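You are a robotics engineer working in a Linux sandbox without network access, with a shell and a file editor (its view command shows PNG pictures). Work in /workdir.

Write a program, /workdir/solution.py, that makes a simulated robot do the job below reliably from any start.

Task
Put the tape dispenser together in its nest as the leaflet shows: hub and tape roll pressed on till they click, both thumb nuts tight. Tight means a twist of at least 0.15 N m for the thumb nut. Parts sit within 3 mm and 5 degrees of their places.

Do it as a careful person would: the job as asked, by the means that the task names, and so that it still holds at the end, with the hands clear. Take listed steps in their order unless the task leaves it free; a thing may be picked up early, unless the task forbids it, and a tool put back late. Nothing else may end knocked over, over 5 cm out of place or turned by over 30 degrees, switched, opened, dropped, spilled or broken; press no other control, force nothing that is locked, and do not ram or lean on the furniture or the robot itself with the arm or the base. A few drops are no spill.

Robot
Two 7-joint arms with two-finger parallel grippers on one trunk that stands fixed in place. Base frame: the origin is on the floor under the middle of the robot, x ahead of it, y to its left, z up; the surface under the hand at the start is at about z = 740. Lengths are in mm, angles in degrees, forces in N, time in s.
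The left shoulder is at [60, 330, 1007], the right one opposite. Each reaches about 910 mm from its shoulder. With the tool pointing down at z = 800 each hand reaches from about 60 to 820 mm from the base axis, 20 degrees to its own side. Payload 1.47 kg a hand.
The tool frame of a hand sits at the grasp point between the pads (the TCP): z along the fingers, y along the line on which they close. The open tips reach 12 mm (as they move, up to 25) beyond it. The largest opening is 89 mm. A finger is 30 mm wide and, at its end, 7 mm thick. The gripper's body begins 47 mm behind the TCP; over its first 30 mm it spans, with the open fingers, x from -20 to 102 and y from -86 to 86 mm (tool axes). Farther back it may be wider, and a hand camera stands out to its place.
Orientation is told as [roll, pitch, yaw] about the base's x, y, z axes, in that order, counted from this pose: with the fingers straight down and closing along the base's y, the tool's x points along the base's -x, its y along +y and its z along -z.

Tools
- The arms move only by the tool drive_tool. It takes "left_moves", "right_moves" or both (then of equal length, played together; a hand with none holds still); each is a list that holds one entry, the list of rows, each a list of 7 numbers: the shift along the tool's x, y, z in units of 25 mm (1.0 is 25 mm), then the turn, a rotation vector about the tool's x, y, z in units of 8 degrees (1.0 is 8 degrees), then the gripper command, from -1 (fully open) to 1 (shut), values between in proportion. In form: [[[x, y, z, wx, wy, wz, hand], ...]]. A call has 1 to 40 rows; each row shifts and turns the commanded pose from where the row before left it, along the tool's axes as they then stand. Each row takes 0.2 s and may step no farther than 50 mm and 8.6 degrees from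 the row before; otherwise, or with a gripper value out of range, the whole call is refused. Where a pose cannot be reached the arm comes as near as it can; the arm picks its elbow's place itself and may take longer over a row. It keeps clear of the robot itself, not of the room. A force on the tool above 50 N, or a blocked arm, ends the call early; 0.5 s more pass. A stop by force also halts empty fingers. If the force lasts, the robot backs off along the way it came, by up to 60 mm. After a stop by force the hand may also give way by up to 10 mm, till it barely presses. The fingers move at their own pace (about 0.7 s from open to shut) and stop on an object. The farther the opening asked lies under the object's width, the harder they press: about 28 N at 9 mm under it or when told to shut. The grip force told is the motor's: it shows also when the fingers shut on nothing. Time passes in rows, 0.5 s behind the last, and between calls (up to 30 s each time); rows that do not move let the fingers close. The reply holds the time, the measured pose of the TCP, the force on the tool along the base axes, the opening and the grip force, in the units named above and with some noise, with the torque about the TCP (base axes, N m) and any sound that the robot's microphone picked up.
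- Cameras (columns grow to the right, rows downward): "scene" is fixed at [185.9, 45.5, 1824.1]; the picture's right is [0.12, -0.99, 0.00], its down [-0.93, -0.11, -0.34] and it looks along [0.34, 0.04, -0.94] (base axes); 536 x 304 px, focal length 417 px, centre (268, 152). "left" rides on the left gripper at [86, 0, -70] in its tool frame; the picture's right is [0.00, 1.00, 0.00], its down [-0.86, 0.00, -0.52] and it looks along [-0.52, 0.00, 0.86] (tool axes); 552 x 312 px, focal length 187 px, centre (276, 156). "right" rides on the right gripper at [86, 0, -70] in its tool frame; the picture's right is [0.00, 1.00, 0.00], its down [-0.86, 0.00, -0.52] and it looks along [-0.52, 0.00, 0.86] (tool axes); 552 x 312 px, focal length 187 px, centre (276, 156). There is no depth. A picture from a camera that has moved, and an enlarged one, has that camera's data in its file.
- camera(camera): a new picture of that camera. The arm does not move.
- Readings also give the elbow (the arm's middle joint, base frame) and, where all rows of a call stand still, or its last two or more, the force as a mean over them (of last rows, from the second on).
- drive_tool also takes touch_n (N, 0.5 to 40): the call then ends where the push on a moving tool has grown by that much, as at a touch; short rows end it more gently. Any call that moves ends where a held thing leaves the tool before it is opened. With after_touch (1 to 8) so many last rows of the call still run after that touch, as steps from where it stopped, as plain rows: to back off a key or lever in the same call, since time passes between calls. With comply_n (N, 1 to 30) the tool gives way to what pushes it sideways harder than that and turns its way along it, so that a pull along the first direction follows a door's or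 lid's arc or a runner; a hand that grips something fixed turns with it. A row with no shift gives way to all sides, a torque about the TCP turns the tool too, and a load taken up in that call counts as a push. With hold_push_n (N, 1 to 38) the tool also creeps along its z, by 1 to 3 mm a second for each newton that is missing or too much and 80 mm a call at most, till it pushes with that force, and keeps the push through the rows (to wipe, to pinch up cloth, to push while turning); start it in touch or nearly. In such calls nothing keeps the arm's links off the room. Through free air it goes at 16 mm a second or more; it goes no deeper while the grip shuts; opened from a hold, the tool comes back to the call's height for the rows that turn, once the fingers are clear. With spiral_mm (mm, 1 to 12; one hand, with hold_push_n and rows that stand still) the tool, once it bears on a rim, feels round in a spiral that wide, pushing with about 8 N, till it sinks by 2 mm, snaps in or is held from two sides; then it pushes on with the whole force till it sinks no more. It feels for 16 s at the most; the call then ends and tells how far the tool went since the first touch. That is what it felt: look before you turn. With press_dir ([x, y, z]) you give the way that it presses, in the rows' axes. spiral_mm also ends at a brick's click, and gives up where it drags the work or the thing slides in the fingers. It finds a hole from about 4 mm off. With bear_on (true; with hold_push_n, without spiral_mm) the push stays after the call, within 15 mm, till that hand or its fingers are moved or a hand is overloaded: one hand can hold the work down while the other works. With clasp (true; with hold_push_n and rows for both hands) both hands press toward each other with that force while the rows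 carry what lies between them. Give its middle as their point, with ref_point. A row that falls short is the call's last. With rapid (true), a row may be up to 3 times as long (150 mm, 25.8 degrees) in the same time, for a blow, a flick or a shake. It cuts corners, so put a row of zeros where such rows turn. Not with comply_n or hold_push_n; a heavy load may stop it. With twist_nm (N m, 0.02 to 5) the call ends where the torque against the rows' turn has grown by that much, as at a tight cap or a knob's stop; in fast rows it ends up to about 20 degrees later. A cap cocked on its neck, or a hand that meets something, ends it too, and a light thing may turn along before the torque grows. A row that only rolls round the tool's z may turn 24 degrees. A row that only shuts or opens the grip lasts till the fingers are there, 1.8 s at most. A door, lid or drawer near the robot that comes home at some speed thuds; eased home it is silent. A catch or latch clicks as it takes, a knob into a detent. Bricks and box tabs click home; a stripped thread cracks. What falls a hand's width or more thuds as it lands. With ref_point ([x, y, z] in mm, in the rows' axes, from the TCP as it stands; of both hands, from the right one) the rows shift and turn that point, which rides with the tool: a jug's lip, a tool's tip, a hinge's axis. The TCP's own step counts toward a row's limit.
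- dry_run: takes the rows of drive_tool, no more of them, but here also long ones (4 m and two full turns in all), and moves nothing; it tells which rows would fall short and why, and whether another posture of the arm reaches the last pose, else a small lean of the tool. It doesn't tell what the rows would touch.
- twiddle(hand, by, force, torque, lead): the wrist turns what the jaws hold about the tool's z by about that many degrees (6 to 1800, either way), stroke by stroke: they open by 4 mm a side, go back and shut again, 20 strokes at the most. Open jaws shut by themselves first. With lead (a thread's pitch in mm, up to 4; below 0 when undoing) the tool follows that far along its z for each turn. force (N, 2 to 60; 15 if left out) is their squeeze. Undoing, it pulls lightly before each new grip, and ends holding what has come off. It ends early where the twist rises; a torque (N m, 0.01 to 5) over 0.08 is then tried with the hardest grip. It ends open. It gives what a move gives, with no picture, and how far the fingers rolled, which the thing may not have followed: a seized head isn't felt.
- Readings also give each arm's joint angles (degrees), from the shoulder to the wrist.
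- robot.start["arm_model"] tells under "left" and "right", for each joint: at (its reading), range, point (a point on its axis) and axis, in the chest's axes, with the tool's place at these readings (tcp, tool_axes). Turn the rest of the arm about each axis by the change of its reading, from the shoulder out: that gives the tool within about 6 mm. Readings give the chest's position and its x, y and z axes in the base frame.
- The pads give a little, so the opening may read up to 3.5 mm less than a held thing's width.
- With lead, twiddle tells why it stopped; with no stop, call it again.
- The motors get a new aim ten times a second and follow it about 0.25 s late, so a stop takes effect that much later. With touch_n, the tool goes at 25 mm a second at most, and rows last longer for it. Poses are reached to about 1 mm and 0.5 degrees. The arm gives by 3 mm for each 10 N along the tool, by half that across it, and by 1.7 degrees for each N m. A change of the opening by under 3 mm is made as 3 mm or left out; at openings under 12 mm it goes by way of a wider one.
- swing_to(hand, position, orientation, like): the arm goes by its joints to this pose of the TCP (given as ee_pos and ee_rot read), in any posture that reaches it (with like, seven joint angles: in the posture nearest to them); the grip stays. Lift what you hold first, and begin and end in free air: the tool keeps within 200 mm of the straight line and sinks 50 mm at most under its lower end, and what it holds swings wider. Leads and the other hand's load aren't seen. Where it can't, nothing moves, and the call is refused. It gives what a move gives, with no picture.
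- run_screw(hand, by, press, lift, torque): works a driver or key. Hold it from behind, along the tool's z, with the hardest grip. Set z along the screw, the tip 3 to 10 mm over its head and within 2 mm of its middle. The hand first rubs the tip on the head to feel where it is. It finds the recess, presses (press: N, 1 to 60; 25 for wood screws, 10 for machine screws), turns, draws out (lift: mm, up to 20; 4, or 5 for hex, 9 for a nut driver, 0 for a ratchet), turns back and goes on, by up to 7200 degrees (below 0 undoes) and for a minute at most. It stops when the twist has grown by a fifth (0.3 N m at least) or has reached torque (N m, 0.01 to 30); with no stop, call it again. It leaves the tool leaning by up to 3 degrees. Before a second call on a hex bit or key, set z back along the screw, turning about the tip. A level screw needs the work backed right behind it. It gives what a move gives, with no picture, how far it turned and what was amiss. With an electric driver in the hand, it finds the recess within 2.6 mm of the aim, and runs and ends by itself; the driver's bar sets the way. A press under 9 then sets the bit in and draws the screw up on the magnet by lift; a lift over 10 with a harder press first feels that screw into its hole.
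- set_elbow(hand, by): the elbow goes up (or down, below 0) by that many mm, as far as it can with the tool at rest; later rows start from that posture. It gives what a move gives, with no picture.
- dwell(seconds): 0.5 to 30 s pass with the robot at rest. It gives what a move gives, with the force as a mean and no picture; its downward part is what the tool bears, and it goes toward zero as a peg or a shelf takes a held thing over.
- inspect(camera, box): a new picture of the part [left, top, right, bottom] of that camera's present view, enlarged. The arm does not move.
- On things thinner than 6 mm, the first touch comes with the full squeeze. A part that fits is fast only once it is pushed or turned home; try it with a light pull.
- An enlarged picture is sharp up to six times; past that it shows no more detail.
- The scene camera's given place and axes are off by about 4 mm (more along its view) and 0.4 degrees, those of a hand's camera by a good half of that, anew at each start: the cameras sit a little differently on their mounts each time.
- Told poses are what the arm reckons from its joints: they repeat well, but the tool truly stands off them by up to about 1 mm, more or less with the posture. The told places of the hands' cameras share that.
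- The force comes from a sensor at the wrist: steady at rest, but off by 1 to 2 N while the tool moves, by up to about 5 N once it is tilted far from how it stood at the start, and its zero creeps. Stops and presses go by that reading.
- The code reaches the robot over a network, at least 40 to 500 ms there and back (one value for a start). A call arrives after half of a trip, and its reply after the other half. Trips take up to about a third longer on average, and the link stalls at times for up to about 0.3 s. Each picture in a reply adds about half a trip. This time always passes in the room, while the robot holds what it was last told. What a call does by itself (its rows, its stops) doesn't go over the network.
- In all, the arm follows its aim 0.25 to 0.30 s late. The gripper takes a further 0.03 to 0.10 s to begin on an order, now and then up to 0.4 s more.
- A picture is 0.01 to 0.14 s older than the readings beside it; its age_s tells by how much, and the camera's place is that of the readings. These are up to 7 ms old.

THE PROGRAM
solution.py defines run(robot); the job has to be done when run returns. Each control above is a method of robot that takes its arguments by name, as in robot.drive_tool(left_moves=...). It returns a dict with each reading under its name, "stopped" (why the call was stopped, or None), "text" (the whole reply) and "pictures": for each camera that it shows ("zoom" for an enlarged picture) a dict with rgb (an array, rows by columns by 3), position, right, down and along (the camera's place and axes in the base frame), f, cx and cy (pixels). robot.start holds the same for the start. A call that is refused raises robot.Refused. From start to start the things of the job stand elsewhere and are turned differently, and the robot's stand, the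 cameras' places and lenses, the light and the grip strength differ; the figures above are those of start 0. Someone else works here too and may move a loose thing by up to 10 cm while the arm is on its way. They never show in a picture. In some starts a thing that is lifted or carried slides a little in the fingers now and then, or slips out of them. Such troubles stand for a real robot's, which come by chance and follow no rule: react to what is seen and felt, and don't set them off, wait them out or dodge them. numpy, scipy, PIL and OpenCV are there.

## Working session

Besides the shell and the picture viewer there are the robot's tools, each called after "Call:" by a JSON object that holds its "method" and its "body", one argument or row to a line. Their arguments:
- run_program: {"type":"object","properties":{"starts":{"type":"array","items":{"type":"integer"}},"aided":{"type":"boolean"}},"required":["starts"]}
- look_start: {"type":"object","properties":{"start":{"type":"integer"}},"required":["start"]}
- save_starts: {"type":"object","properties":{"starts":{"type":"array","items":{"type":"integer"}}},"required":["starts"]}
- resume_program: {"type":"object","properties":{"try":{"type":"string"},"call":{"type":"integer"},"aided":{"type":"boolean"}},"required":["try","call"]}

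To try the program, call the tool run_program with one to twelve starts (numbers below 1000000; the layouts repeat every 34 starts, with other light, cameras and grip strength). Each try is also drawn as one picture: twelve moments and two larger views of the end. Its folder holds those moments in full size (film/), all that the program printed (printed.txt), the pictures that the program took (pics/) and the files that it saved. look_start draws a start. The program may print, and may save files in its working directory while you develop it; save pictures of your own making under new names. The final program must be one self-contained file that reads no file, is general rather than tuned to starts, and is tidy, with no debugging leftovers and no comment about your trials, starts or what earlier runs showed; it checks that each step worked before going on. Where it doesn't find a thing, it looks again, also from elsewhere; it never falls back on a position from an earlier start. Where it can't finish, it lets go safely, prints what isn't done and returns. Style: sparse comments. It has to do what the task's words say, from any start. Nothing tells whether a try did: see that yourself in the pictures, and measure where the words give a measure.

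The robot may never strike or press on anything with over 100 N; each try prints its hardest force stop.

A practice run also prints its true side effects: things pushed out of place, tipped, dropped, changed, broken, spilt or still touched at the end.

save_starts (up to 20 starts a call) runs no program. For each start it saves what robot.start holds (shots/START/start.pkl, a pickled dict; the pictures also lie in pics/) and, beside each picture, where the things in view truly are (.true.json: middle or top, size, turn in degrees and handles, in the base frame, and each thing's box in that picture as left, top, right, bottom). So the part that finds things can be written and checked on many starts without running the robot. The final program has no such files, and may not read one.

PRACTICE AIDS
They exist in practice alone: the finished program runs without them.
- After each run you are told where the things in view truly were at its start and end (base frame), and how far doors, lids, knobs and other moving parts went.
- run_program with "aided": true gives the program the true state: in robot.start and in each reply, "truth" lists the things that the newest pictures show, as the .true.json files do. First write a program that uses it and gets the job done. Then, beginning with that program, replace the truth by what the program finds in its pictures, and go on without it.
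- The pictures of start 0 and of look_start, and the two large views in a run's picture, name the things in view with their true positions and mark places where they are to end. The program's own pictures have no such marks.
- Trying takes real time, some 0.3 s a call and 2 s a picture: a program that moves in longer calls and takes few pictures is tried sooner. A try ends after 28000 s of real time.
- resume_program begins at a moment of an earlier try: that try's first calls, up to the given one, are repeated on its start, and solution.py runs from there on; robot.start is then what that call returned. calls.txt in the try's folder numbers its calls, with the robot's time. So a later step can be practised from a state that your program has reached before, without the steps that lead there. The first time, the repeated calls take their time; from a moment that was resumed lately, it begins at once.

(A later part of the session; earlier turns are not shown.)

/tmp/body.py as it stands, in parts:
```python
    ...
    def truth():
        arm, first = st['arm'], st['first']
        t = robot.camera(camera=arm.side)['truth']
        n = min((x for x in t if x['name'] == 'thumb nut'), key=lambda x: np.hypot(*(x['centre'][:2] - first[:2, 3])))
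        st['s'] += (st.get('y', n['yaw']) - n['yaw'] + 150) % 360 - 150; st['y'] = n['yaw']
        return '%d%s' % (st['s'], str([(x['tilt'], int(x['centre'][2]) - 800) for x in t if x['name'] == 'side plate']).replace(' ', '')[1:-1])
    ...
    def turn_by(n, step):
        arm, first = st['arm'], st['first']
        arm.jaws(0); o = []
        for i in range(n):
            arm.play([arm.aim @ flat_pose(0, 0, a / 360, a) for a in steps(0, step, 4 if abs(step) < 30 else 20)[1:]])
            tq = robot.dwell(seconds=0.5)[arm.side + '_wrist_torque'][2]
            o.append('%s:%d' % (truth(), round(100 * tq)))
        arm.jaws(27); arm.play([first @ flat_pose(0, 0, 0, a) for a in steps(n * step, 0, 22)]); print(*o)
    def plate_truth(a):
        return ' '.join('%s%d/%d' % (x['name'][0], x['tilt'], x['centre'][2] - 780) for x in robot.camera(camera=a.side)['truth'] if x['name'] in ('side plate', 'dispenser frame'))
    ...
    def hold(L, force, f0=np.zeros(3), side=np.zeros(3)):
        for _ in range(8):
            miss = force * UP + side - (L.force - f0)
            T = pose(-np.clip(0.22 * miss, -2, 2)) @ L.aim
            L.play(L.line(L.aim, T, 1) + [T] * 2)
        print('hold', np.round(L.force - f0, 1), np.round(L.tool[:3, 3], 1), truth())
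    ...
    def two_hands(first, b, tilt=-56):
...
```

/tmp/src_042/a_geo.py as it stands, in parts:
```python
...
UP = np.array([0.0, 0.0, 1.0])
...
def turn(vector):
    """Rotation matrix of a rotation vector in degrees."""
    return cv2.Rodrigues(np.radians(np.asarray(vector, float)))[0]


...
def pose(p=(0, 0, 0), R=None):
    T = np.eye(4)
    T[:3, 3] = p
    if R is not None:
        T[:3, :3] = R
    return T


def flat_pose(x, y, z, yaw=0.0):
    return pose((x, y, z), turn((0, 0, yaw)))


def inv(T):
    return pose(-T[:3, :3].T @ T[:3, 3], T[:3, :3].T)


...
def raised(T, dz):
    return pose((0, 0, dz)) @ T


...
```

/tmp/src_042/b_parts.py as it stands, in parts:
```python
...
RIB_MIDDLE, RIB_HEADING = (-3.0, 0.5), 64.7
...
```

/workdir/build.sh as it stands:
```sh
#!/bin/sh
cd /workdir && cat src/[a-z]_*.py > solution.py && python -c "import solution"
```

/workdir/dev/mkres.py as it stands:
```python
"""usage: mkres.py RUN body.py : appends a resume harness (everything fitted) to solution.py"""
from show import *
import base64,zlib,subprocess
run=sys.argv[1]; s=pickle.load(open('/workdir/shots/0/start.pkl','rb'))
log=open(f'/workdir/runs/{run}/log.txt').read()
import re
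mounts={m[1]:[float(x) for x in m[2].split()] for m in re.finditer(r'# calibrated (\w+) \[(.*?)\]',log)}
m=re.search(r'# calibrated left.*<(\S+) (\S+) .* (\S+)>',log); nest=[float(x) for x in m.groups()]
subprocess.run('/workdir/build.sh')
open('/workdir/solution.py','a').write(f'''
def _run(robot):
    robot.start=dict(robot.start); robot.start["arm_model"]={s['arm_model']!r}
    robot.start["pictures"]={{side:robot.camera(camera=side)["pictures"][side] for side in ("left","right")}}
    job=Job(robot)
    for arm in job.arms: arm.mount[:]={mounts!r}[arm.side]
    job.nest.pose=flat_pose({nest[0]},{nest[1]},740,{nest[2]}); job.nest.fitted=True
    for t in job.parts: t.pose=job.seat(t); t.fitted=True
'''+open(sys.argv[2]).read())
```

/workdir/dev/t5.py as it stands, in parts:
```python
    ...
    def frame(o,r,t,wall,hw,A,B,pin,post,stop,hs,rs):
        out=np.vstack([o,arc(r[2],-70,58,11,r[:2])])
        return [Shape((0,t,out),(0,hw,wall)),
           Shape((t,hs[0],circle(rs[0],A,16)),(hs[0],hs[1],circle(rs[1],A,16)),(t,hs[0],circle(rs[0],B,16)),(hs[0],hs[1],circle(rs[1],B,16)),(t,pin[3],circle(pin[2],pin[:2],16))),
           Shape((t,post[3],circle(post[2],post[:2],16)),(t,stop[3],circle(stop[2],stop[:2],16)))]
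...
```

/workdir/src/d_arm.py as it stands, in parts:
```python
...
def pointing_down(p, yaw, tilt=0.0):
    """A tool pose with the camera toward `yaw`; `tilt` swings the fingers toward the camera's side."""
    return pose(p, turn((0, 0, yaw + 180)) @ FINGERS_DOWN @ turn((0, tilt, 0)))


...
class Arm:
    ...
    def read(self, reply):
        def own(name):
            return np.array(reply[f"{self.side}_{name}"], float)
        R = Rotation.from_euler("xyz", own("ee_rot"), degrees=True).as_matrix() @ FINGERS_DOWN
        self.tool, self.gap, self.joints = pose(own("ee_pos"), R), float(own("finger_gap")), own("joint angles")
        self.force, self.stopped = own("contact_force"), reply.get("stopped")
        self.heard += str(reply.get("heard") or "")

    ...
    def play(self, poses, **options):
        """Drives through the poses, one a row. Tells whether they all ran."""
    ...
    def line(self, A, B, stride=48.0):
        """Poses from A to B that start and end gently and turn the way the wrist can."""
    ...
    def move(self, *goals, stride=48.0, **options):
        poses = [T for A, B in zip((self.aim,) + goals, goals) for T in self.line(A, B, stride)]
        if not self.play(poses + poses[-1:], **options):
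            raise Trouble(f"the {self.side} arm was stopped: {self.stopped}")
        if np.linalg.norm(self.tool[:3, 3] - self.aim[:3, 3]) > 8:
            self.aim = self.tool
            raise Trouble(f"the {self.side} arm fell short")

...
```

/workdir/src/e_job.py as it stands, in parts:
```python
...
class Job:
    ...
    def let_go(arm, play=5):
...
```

```bash
cd /workdir/dev; cat head_y.py head_z.py - > /tmp/body.py <<'E'
    R.asked_gap = 27
    first = pointing_down(R.tool[:3, 3] + 3 * UP, 65); R.move(first)
    st.update(s=1990, arm=R, first=first); truth()
    turn_by(1, 130); b = st['s']; job.let_go(R)
    f0 = two_hands(first, b)
    F = job.frame.pose @ flat_pose(-57, 39, 57, RIB_HEADING); G = R.aim
    for k, (roll, pitch, push) in enumerate(((3.6, 1.0, 2), (4.5, 0.0, 3), (3.0, 2.2, 3))):
        T = F @ pose((0, 0, 0), turn((roll, pitch, 0))) @ inv(F) @ G
        R.play(R.line(R.aim, T, 1) + [T] * 2); hold(R, push, f0)
        if k: turn_by(3, -8); turn_by(3, -8)
        turn_by(3, 10 if k == 0 else 8); turn_by(3, 8)
E
python mkres.py 042_start180 /tmp/body.py
```

```text
(no output)
```

Call:
{"method": "resume_program", "body": {
  "try": "048_start180",
  "call": 380,
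  "aided": true
}}

```text
start 180: the program ran to its end; ended at 729 s after 176 calls; force stops 0; side effects: td plate is still touched; picture: runs/103_start180/film.png
truly, at the start (base frame, mm): dispenser frame middle [416.0, 262.0, 776.0], turned -143.0 degrees; guide sleeve middle [556.0, 239.0, 765.0], turned 126.0 degrees; rubber roller middle [731.0, 214.0, 765.0], turned -168.0 degrees; palm cover middle [726.0, 89.0, 765.0], turned 161.0 degrees; side plate middle [364.0, -199.0, 746.0], turned 56.0 degrees; roll hub middle [495.0, -119.0, 759.0], turned 26.0 degrees; spare tape roll middle [584.0, -340.0, 764.0], turned 0.0 degrees; thumb nut middle [748.0, -318.0, 746.0], turned 178.0 degrees; thumb nut middle [598.0, -257.0, 746.0], turned -106.0 degrees
truly, at the end (base frame, mm): dispenser frame middle [594.0, 41.0, 788.0], turned -91.0 degrees; guide sleeve middle [546.0, 69.0, 783.0], turned 110.0 degrees; rubber roller middle [558.0, 94.0, 783.0], turned 102.0 degrees; palm cover middle [626.0, 14.0, 783.0], turned -93.0 degrees; side plate middle [595.0, 81.0, 816.0], turned -90.0 degrees; roll hub middle [590.0, 15.0, 777.0], turned 40.0 degrees; spare tape roll middle [590.0, 15.0, 784.0], turned 29.0 degrees; thumb nut middle [632.0, 58.0, 819.0], turned -75.0 degrees; plate rest middle [710.0, -130.0, 747.0], turned -90.0 degrees; dispenser leaflet middle [906.0, 19.0, 873.0], turned -90.0 degrees
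2119(2,16):-1
2119(2,16)
hold [0.1 0.2 2.3] [582.2  87.8 840.7] 2119(5,16)
2129(4,16):-1 2139(4,16):-2 2149(4,16):0
2157(4,16):1 2165(4,16):3 2173(4,16):2
hold [0.1 0.9 2.8] [581.7  87.4 840.7] 2173(4,16)
2165(4,16):-3 2157(4,16):1 2150(4,16):1
2142(4,16):2 2133(4,16):2 2125(4,16):0
2133(4,16):0 2141(4,16):-3 2149(4,16):-2
2157(4,16):0 2165(4,16):0 2173(4,16):2
hold [-0.2 -0.1  2.4] [583.2  87.8 841.9] 2173(3,17)
2165(3,17):0 2157(3,16):0 2149(3,16):1
2141(3,16):-1 2133(3,16):2 2125(3,16):1
2133(3,16):-3 2141(3,16):-2 2149(3,16):1
2157(3,16):1 2165(3,16):-1 2173(3,16):0
```

```bash
cd /workdir/dev; cat > ramp.py <<'E'
import glob,re,numpy as np
rows=[]
for f in sorted(glob.glob('/workdir/runs/0[346][1278]_*/log.txt')):
    L=open(f).read().splitlines(); seq=[];cur=[]
    for i,l in enumerate(L):
        if l.startswith('# stroke'):
            p=l.split(); th=float(p[2]); free=p[4]=='True'
            m=re.findall(r'\[([^\]]*)\]',L[i-1])
            if len(m)<4: continue
            tq=float(m[3].split(',')[2])
            if cur and th<cur[-1][0]-500: seq.append(cur); cur=[]
            cur.append((th,free,tq))
    if cur: seq.append(cur)
    if len(seq)>=2:
        o=[]
        for s in (seq[0],seq[-1]):
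            k=next((i for i,x in enumerate(s) if not x[1]),len(s)-1)
            o.append(' '.join('%d%s%d'%(x[0],':' if x[1] else '!',round(100*x[2])) for x in s[k-1:k+2])+' ..%d'%s[-1][0])
        print(f.split('/')[3][9:],' | '.join(o))
E
python ramp.py
```

```text
107 2147:-4 2178!-22 2187!-6 ..2209 | 2012:-3 2154!-5 2168:7 ..2196
112 2137:0 2165!-4 2179:13 ..2208 | 1875:-2 2011!-5 2024:0 ..2189
114 1828:-4 1867!-4 1881:1 ..2217 | 1586:-4 1683!-5 1697:-3 ..2193
115 2164:3 2201!-11 2208!0 ..2223 | 1868:2 1899!-2 1912:2 ..2175
116 2144:0 2186!-4 2200:24 ..2227 | 2016:0 2094!4 2108:2 ..2208
117 1617:-2 1657!0 1671:2 ..2210 | 2157:6 2161!-4 2175:14 ..2202
118 2161:0 2171!-15 2184:33 ..2210 | 2156:7 2168!-4 2182:8 ..2217
119 1892:0 1935!-2 1949:1 ..2197 | 2019:1 2157!-7 2171:13 ..2200
120 2175:2 2192!-15 2205:30 ..2232 | 2017:4 2144!-6 2158:11 ..2185
121 2097:-2 2134!-6 2147:1 ..2175 | 2013:1 2141!-5 2154:11 ..2183
122 1901:0 1945!-8 1958:-1 ..2218 | 2018:0 2157!-7 2171:8 ..2200
143 2109:-4 2150!-7 2164:2 ..2191 | 2014:1 2138!-4 2152:7 ..2179
123 2109:-1 2166!-2 2180:23 ..2207 | 2010:-2 2135!-6 2149:6 ..2178
124 2160:3 2185!-16 2199:22 ..2225 | 2015:0 2132!-3 2146:2 ..8907
125 2134:1 2176!-1 2189:26 ..2217 | 2016:0 2141!-2 2155:11 ..2183
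126 2161:3 2168!-3 2181:23 ..2209 | 1724:1 1800!-4 1814:1 ..2185
127 2164:0 2201!-8 2212!-3 ..2241 | 2017:-1 2144!-5 2158:6 ..2187
128 1746:1 1785!-1 1799:1 ..2217 | 1727:-2 1840!-5 1854:0 ..2191
129 2149:-3 2181!-17 2195:16 ..2222 | 2016:1 2158!-4 2171:6 ..2199
130 1831:-3 1874!-5 1888:0 ..2196 | 1872:3 1931!-4 1945:1 ..2192
131 1830:3 1871!-4 1885:1 ..2192 | 1872:5 2014!-1 2028:4 ..2187
132 2153:1 2187!-20 2196!-3 ..2217 | 2012:-2 2135!-4 2149:5 ..2177
134 1747:-3 1784!-3 1798:-2 ..2225 | 1872:-1 1900!3 1914:1 ..2199
135 1647:1 1680!-2 1694:2 ..2205 | 2011:3 2146!-4 2160:10 ..2188
136 1925:1 1963!0 1976:4 ..2204 | 2012:6 2142!0 2155:15 ..2183
137 2117:-2 2172!-2 2186:18 ..2213 | 2011:-2 2151!-9 2165:14 ..2192
138 2173:-1 2204!-12 2207!-6 ..2221 | 2016:0 2137!-5 2151:7 ..2197
139 2164:-1 2192!-12 2195!-7 ..2200 | 2015:-2 2140!-5 2154:7 ..2182
140 2182:4 2188!-18 2198!-4 ..2223 | 2012:-2 2134!-5 2148:10 ..2175
141 2140:2 2170!-21 2179!-2 ..2200 | 2016:1 2158!-5 2172:7 ..2200
142 2110:1 2171!-14 2173!-1 ..2177 | 1874:3 1939!-4 1953:3 ..2202
144 1655:0 1692!-1 1706:3 ..2212 | 1869:0 1958!-6 1972:0 ..2177
145 2148:-2 2183!-3 2195!-3 ..2221 | 2015:1 2146!-5 2159:7 ..2188
146 2143:-2 2168!-16 2182:14 ..2209 | 2014:0 2144!-7 2158:8 ..2186
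147 1948:1 1996!-1 2010:3 ..2208 | 1868:0 1938!-4 1951:2 ..2193
148 2143:0 2176!-18 2189:27 ..2216 | 2017:3 2036!-2 2050:3 ..2198
149 1742:1 1779!-1 1794:3 ..2223 | 1874:0 1923!-5 1937:1 ..2186
150 2144:2 2187!-16 2200:28 ..2228 | 2010:1 2091!0 2105:5 ..2207
151 2156:1 2172!-2 2186:13 ..2214 | 2015:-3 2155!-3 2168:4 ..2197
152 1893:-1 1937!-4 1951:-1 ..2211 | 2016:4 2148!-4 2162:13 ..2189
153 1801:-2 1840!-4 1854:2 ..2204 | 2016:-1 2153!-6 2167:10 ..2194
154 2159:0 2195!-4 2208:32 ..2235 | 2018:4 2149!-4 2163:12 ..2191
155 1799:-3 1836!-1 1850:2 ..2184 | 2019:-1 2147!-5 2160:5 ..2189
156 1860:0 1899!-4 1913:1 ..2213 | 2018:-1 2146!-7 2160:8 ..2188
157 1690:2 1730!-4 1744:2 ..2215 | 1871:1 1944!-4 1958:1 ..2181
158 1821:2 1860!-5 1874:1 ..2209 | 2011:3 2084!-4 2098:1 ..2196
160 2161:2 2167!-17 2180:18 ..2206 | 1873:-1 2010!-2 2024:4 ..2205
161 1858:-3 1892!-6 1906:-1 ..2223 | 1726:-4 1863!-4 1876:-1 ..2177
162 2140:3 2165!-19 2178:23 ..2205 | 1870:-3 1932!-6 1946:1 ..2196
163 2160:4 2174!0 2187:15 ..2214 | 2012:2 2155!-2 2168:17 ..2196
164 2115:-3 2179!-6 2188!-4 ..2209 | 2014:3 2141!-4 2155:8 ..2184
165 2171:0 2186!-4 2200:20 ..2227 | 2015:1 2155!-4 2169:10 ..2197
166 2178:-1 2191!-19 2204:23 ..2231 | 2011:-4 2136!-8 2150:11 ..2178
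167 2180:2 2192!-5 2206:19 ..2233 | 1727:-3 1801!-5 1815:0 ..2194
168 1803:-2 1840!-4 1854:2 ..2222 | 2018:0 2045!-4 2059:1 ..2198
169 2161:1 2184!-20 2196:28 ..2222 | 1873:2 2009!-5 2023:0 ..2200
170 2016:0 2060!-5 2073:-1 ..2178 | 1868:-3 1949!-5 1963:1 ..2181
171 1820:-2 1868!-2 1882:3 ..2201 | 1727:-1 1848!-2 1861:2 ..2194
172 1887:2 1929!-3 1943:-1 ..2261 | 2016:2 2135!-7 2148:15 ..2176
173 1537:-1 1574!-1 1604:0 ..2200 | 2015:1 2155!-6 2171!-3 ..2212
174 2144:-1 2176!-20 2178!-12 ..2195 | 2013:0 2155!-6 2163!-5 ..2206
175 1830:-3 1868!-9 1898:1 ..2212 | 2160:-1 2166!-9 2168!-5 ..2209
176 2146:-2 2175!-12 2175!-4 ..2206 | 1722:0 1811!-4 1841:1 ..2208
177 1762:3 1798!-3 1827:1 ..2185 | 2012:1 2142!-2 2151!-3 ..2193
178 2145:-1 2188!-17 2190!-10 ..2230 | 2011:3 2130!-4 2160:10 ..2214
179 2162:0 2176!-3 2178!-6 ..2219 | 2016:1 2158!0 2166!-2 ..2207
180 2140:2 2166!-3 2171!-8 ..2212 | 2016:1 2152!-1 2181!-3 ..2223
181 2146:3 2191!-20 2192!-10 ..2232 | 2015:3 2141!4 2159!-1 ..2200
182 1887:-3 1926!-4 1956:1 ..2211 | 2011:1 2052!-2 2082:0 ..2215
183 1760:-3 1800!-3 1829:0 ..2210 | 1868:-3 1912!-5 1941:0 ..2198
184 1832:3 1872!-7 1901:1 ..2217 | 2013:-1 2147!-7 2169!-3 ..2211
```

```bash
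cd /workdir/dev; cut -c1-150 ../runs/103_start180/log.txt | grep -v truth | sed -n 19,31p; sed -n 396,406p ../runs/103_start180/calls.txt
```

```text
18 drive_tool right_moves=6 touch_n=4.00 -> t=574.5 [582.3,89.0,840.3] [0.2,-55.7,-25.8] [-0.9,0.2,-0.4] [-0.05,-0.14,0.03] 21.6 [39.6,45.8,18.9,86.6,
19 drive_tool right_moves=1 -> t=575.5 [582.4,89.0,840.5] [0.2,-55.7,-25.7] [-1.0,0.0,-0.4] [-0.06,-0.13,0.03] 12.3 [39.6,45.8,18.9,86.6,-79.8,69.0,-5
20 drive_tool left_moves=24 -> t=580.9 [656.6,46.2,879.8] [0.2,0.0,160.2] [0.3,-0.5,0.1] [0.09,0.04,-0.01] 88.9 [19.1,43.5,9.9,69.2,-7.2,67.9,9.2] | 
21 drive_tool left_moves=3 touch_n=10 -> t=583.0 [631.9,58.1,870.0] [0.2,-0.1,160.1] [0.3,-0.7,0.0] [0.11,0.04,0.0] 28.8 [17.9,37.6,10.2,80.7,-6.8,62.
22 drive_tool left_moves=2 -> t=584.0 [631.2,57.5,866.5] [0.2,-0.2,160.1] [0.2,-0.5,0.2] [0.08,0.03,-0.01] 28.8 [18.0,37.7,10.2,81.0,-6.9,62.0,9.5] | 
23 drive_tool left_moves=2 -> t=585.0 [631.5,57.3,864.2] [0.2,-0.1,160.1] [0.2,-0.3,0.3] [0.05,0.02,0.0] 28.8 [18.0,37.9,10.2,81.1,-6.9,61.7,9.5] | 
24 drive_tool left_moves=2 -> t=586.1 [631.3,58.3,861.3] [0.2,-0.1,160.1] [0.3,-0.5,0.1] [0.08,0.04,0.0] 28.8 [17.9,38.0,10.2,81.5,-6.9,61.2,9.4] | 
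# settled [0.20 -0.60 -0.00] [0.07 -0.28 0.00]
25 drive_tool left_moves=6 touch_n=4.00 -> t=587.9 [631.3,58.3,844.2] [0.2,-0.2,160.1] [0.1,-0.4,0.2] [0.07,0.01,0.0] 28.8 [18.0,39.2,10.0,82.4,-7.1,5
26 camera camera=left -> t=None  | 
27 drive_tool right_moves=6 -> t=589.9 [582.4,87.7,841.1] [6.0,-54.7,-30.5] [-0.7,0.4,-0.4] [-0.15,-0.12,0.01] 12.1 [38.5,44.1,19.0,89.1,-80.6,66.1,-5
28 drive_tool right_moves=4 -> t=591.3 [582.4,87.7,841.1] [6.0,-54.7,-30.6] [-0.9,0.5,-0.3] [-0.13,-0.14,0.01] 12.1 [38.5,44.1,19.0,89.1,-80.6,66.1,-5
29 drive_tool right_moves=4 -> t=592.8 [582.4,87.7,841.1] [6.1,-54.7,-30.6] [-0.9,0.4,-0.3] [-0.1,-0.14,0.02] 12.1 [38.5,44.1,19.0,89.2,-80.6,66.1,-52
396 571.6 s drive_tool
397 572.7 s drive_tool
398 574.5 s drive_tool
399 575.5 s drive_tool
400 580.9 s drive_tool
401 583.0 s drive_tool
402 584.0 s drive_tool
403 585.0 s drive_tool
404 586.1 s drive_tool
405 587.9 s drive_tool
406 588.0 s camera
```

```bash
cd /workdir/dev; cat head_y.py head_z.py - > /tmp/body.py <<'E'
    R.asked_gap = 0; L.asked_gap = 29
    first = raised(L.tool, -1.5); L.move(first)
    st.update(s=2119, arm=L, first=first); truth()
    f0 = np.array([-0.9, 0.2, -0.4])
    F = job.frame.pose @ flat_pose(-57, 39, 57, RIB_HEADING); G = R.aim
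    for k, (roll, pitch, push) in enumerate(((2, 0, 6), (2, 0, 16), (2.5, -1.5, 16), (1.5, 3, 0), (1.5, 4.5, 0), (0, 4, -1.5), (4, 4, -1.5), (-2, 3, -1.5), (2, 7, -1))):
        T = F @ pose((0, 0, 0), turn((roll, pitch, 0))) @ inv(F) @ G
        print(roll, pitch, end=' ')
        R.play(R.line(R.aim, T, 1) + [T] * 2); hold(R, push, f0)
        print(plate_truth(L), end=' ')
        if k: turn_by(1, -12)
        turn_by(*((2, 6) if k else (3, 12)))
E
python mkres.py 042_start180 /tmp/body.py
```

```text
(no output)
```

Call:
{"method": "resume_program", "body": {
  "try": "103_start180",
  "call": 405,
  "aided": true
}}

```text
start 180: the program ran to its end; ended at 833 s after 235 calls; force stops 0; side effects: td plate is still touched; picture: runs/104_start180/film.png
truly, at the start (base frame, mm): dispenser frame middle [416.0, 262.0, 776.0], turned -143.0 degrees; guide sleeve middle [556.0, 239.0, 765.0], turned 126.0 degrees; rubber roller middle [731.0, 214.0, 765.0], turned -168.0 degrees; palm cover middle [726.0, 89.0, 765.0], turned 161.0 degrees; side plate middle [364.0, -199.0, 746.0], turned 56.0 degrees; roll hub middle [495.0, -119.0, 759.0], turned 26.0 degrees; spare tape roll middle [584.0, -340.0, 764.0], turned 0.0 degrees; thumb nut middle [748.0, -318.0, 746.0], turned 178.0 degrees; thumb nut middle [598.0, -257.0, 746.0], turned -106.0 degrees
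truly, at the end (base frame, mm): dispenser frame middle [594.0, 41.0, 790.0], turned -90.0 degrees; guide sleeve middle [546.0, 69.0, 786.0], turned 111.0 degrees; rubber roller middle [558.0, 93.0, 786.0], turned 103.0 degrees; palm cover middle [627.0, 15.0, 783.0], turned -93.0 degrees; side plate middle [596.0, 80.0, 820.0], turned -91.0 degrees; roll hub middle [591.0, 15.0, 778.0], turned 40.0 degrees; spare tape roll middle [591.0, 15.0, 785.0], turned 30.0 degrees; thumb nut middle [632.0, 57.0, 820.0], turned -56.0 degrees; plate rest middle [710.0, -130.0, 747.0], turned -90.0 degrees; dispenser leaflet middle [906.0, 19.0, 873.0], turned -90.0 degrees
2 0 hold [-1.6 -1.8  6.7] [582.1  89.  840.5] 2119(4,15)
d0/8 s4/35 2132(4,15):-3 2143(3,15):-3 2155(4,15):-1
2 0 hold [ 0.  -0.6 14. ] [581.9  88.8 840.3] 2155(4,15)
d0/8 s4/35 2143(4,15):2
2149(3,15):0 2155(4,15):0
2.5 -1.5 hold [ 0.3 -0.5 14. ] [581.   88.9 839.6] 2155(4,15)
d0/8 s4/35 2143(4,15):1
2149(4,15):0 2155(4,15):1
1.5 3 hold [ 0.   0.  -0.2] [584.2  88.5 843.1] 2155(4,18)
d0/8 s4/38 2143(4,18):1
2149(3,18):0 2155(3,18):-2
1.5 4.5 hold [-0.1  0.   1.6] [584.7  88.  843.8] 2155(4,18)
d0/8 s4/38 2143(4,18):2
2149(4,18):0 2155(4,18):-3
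0 4 hold [-0.1 -0.2 -1.2] [585.   88.4 843.4] 2156(4,18)
d0/9 s4/38 2144(4,18):0
2150(4,18):1 2156(4,18):2
4 4 hold [ 0.1 -0.6 -1.5] [583.7  87.2 843.7] 2154(5,18)
d0/9 s5/38 2142(5,18):-3
2148(5,18):0 2154(4,18):2
-2 3 hold [ 0.2 -0.3 -1.6] [585.4  90.7 843.2] 2154(3,18)
d2/11 s3/38 2143(3,18):-3
2148(3,18):4 2154(2,18):4
2 7 hold [-0.3  0.  -0.9] [586.4  87.  846.8] 2154(6,21)
d1/10 s6/41 2142(6,20):-1
2148(5,20):1 2154(5,20):3
```

```bash
cd /workdir/dev; grep -n "dwell" ../runs/101_start180/log.txt | head -2 | cut -c1-150; grep -n dwell ../runs/101_start180/calls.txt | head -2; grep -v truth ../runs/101_start180/log.txt | grep -A5 -m1 dwell | cut -c1-150
```

```text
337:227 dwell seconds=0.50 -> t=650.9 [557.7,93.6,841.6] [0.0,0.2,153.1] [-0.3,0.2,-0.8] [-0.06,-0.08,-0.01] 22.4 [29.6,44.5,16.0,75.0,-12.8,62.2,74.1
344:233 dwell seconds=0.50 -> t=657.0 [557.7,93.7,841.7] [0.0,0.2,153.2] [-0.3,0.2,-0.6] [-0.05,-0.06,-0.01] 22.9 [30.5,44.3,14.7,75.0,-11.8,62.0,73.5
498:498 650.9 s dwell
504:504 657.0 s dwell
227 dwell seconds=0.50 -> t=650.9 [557.7,93.6,841.6] [0.0,0.2,153.1] [-0.3,0.2,-0.8] [-0.06,-0.08,-0.01] 22.4 [29.6,44.5,16.0,75.0,-12.8,62.2,74.1] | 
228 camera camera=right -> t=None  | 
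229 drive_tool right_moves=1 -> t=652.2 [557.7,93.6,841.6] [0.0,0.2,153.1] [-0.5,0.4,-0.8] [-0.06,-0.08,0.01] 26.8 [29.6,44.5,16.0,75.0,-12.8,62.2,74.
230 drive_tool right_moves=4 -> t=653.6 [557.6,93.9,841.9] [0.0,0.3,-161.9] [-0.3,0.0,-0.8] [-0.01,-0.04,0.01] 26.8 [24.7,45.6,23.5,75.0,-18.8,62.9,32
231 drive_tool right_moves=1 -> t=654.6 [557.7,93.7,841.8] [0.0,0.3,-162.0] [-0.3,0.4,-0.7] [-0.07,-0.06,0.03] 22.9 [24.7,45.6,23.5,75.0,-18.8,62.9,32
232 drive_tool right_moves=3 -> t=655.9 [557.7,93.7,841.7] [0.0,0.2,153.1] [0.0,0.6,-0.7] [-0.07,-0.06,-0.02] 22.9 [30.5,44.3,14.7,75.0,-11.8,62.0,73.
```

```bash
cd /workdir; ls; cat build.sh final.sh; wc -l src/*; diff src/d_arm.py /tmp/src_042/d_arm.py; diff src/e_job.py /tmp/src_042/e_job.py
```

```text
__pycache__
build.sh
dev
final.sh
pics
runs
shots
solution.py
src
start0
#!/bin/sh
cd /workdir && cat src/[a-z]_*.py > solution.py && python -c "import solution"
#!/bin/sh
cd /workdir && cat src/[a-y]_*.py | grep -vE '^\s+note\(' > ${1:-solution.py} && python -m py_compile ${1:-solution.py} && awk 'length>120{print "long",NR}' ${1:-solution.py} && wc -l ${1:-solution.py}
  192 src/a_geo.py
  107 src/b_parts.py
  318 src/c_vision.py
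  229 src/d_arm.py
  798 src/e_job.py
   49 src/z_dev.py
 1693 total
186,199d185
<     def steer(self, more, give, **push):
<         """Pushes down by `more` newtons, at `give` mm for each, steering against the way the arm bends."""
<         outward = self.outward(self.tool)
<         shift = 0.2 * self.force * (1, 1, 0) - more * (0.27 * outward + give * UP)
<         T = pose(self.aim[:3, 3] + shift, turn(0.06 * more * np.cross(UP, outward)) @ self.aim[:3, :3])
<         return self.play(self.line(self.aim, T, 1.2) + [T] * 2, **push)
< 
<     def bear(self, force):
<         """Brings the fingertips down on what lies close under them, with a light force."""
<         force += self.force[2]
<         if not self.feel(-8 * UP, 3, 1.5):
<             for _ in range(2):
<                 self.steer(force - self.force[2], 0.55)
< 
201,202c187,188
<         """Presses down ever harder till `done`."""
<         start = self.aim
---
>         """Presses down ever harder till `done`, steering against the way the arm bends under the load."""
>         start, outward = self.aim, self.outward(self.tool)
203a190,192
>             more = force - self.force[2]
>             shift = 0.2 * self.force * (1, 1, 0) - more * (0.27 * outward + 0.7 * UP * (force > 38))
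>             T = pose(self.aim[:3, 3] + shift, turn(0.06 * more * np.cross(UP, outward)) @ self.aim[:3, :3])
205c194
<             if not self.steer(force - self.force[2], 0 if push else 0.7, **push) or done():
---
>             if not self.play(self.line(self.aim, T, 1.2) + [T] * 2, **push) or done():
611c611
<         def twist(angle, step, torque, push=0):
---
>         def twist(angle, step, torque):
615,617d614
<             if push:
<                 arm.bear(push)
<                 note("bear", arm.tool[:3, 3] - first[:3, 3], arm.force - unloaded)
625,626c622
<             if free and not push:
<                 first = pose(0.1 * np.clip(arm.force - unloaded, -3, 3) * (1, 1, 0)) @ first
---
>             first = pose(0.1 * free * np.clip(arm.force - unloaded, -3, 3) * (1, 1, 0)) @ first
629d624
<             arm.aim = raised(arm.aim, 0.5 * (arm.tool - arm.aim)[2, 3])
636,649c631,636
<         limit, stiff = max(nut.turned + 180, (THREAD + 0.5) * 360), False
<         while nut.turned < limit and not stiff:
<             stiff = twist(stroke, 23 if thread_left() > 1 else 6, 0.12) and twist(30, 2, TIGHT)
<         if stiff and nut is self.parts[-1]:
<             # This nut draws the plate askew and jams on it, unless a fingertip holds the plate level.
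<             first = min((pointing_down(first[:3, 3], heading(nut.pose[:, 0]) + yaw) for yaw in (82, -98)),
<                         key=lambda T: abs(arm.roll(T)))
<             arm.move(first)
<             stalls = []
<             while len(stalls) < 20 and stalls[-3:] != [True] * 3:
<                 stalls.append(twist(24, 2, 0.3, 9))
<         for _ in range(2 * stiff):
<             twist(40, 2, 0.5)
<         tight = stiff and twist(30, 2, TIGHT)
---
>         limit, tight = max(nut.turned + 180, (THREAD + 0.5) * 360), False
>         while nut.turned < limit and not tight:
>             if twist(stroke, 23 if thread_left() > 1 else 6, 0.12) and twist(30, 2, TIGHT):
>                 for _ in range(3):
>                     twist(14, 2, 0.35)
>                 tight = twist(30, 2, TIGHT)
```

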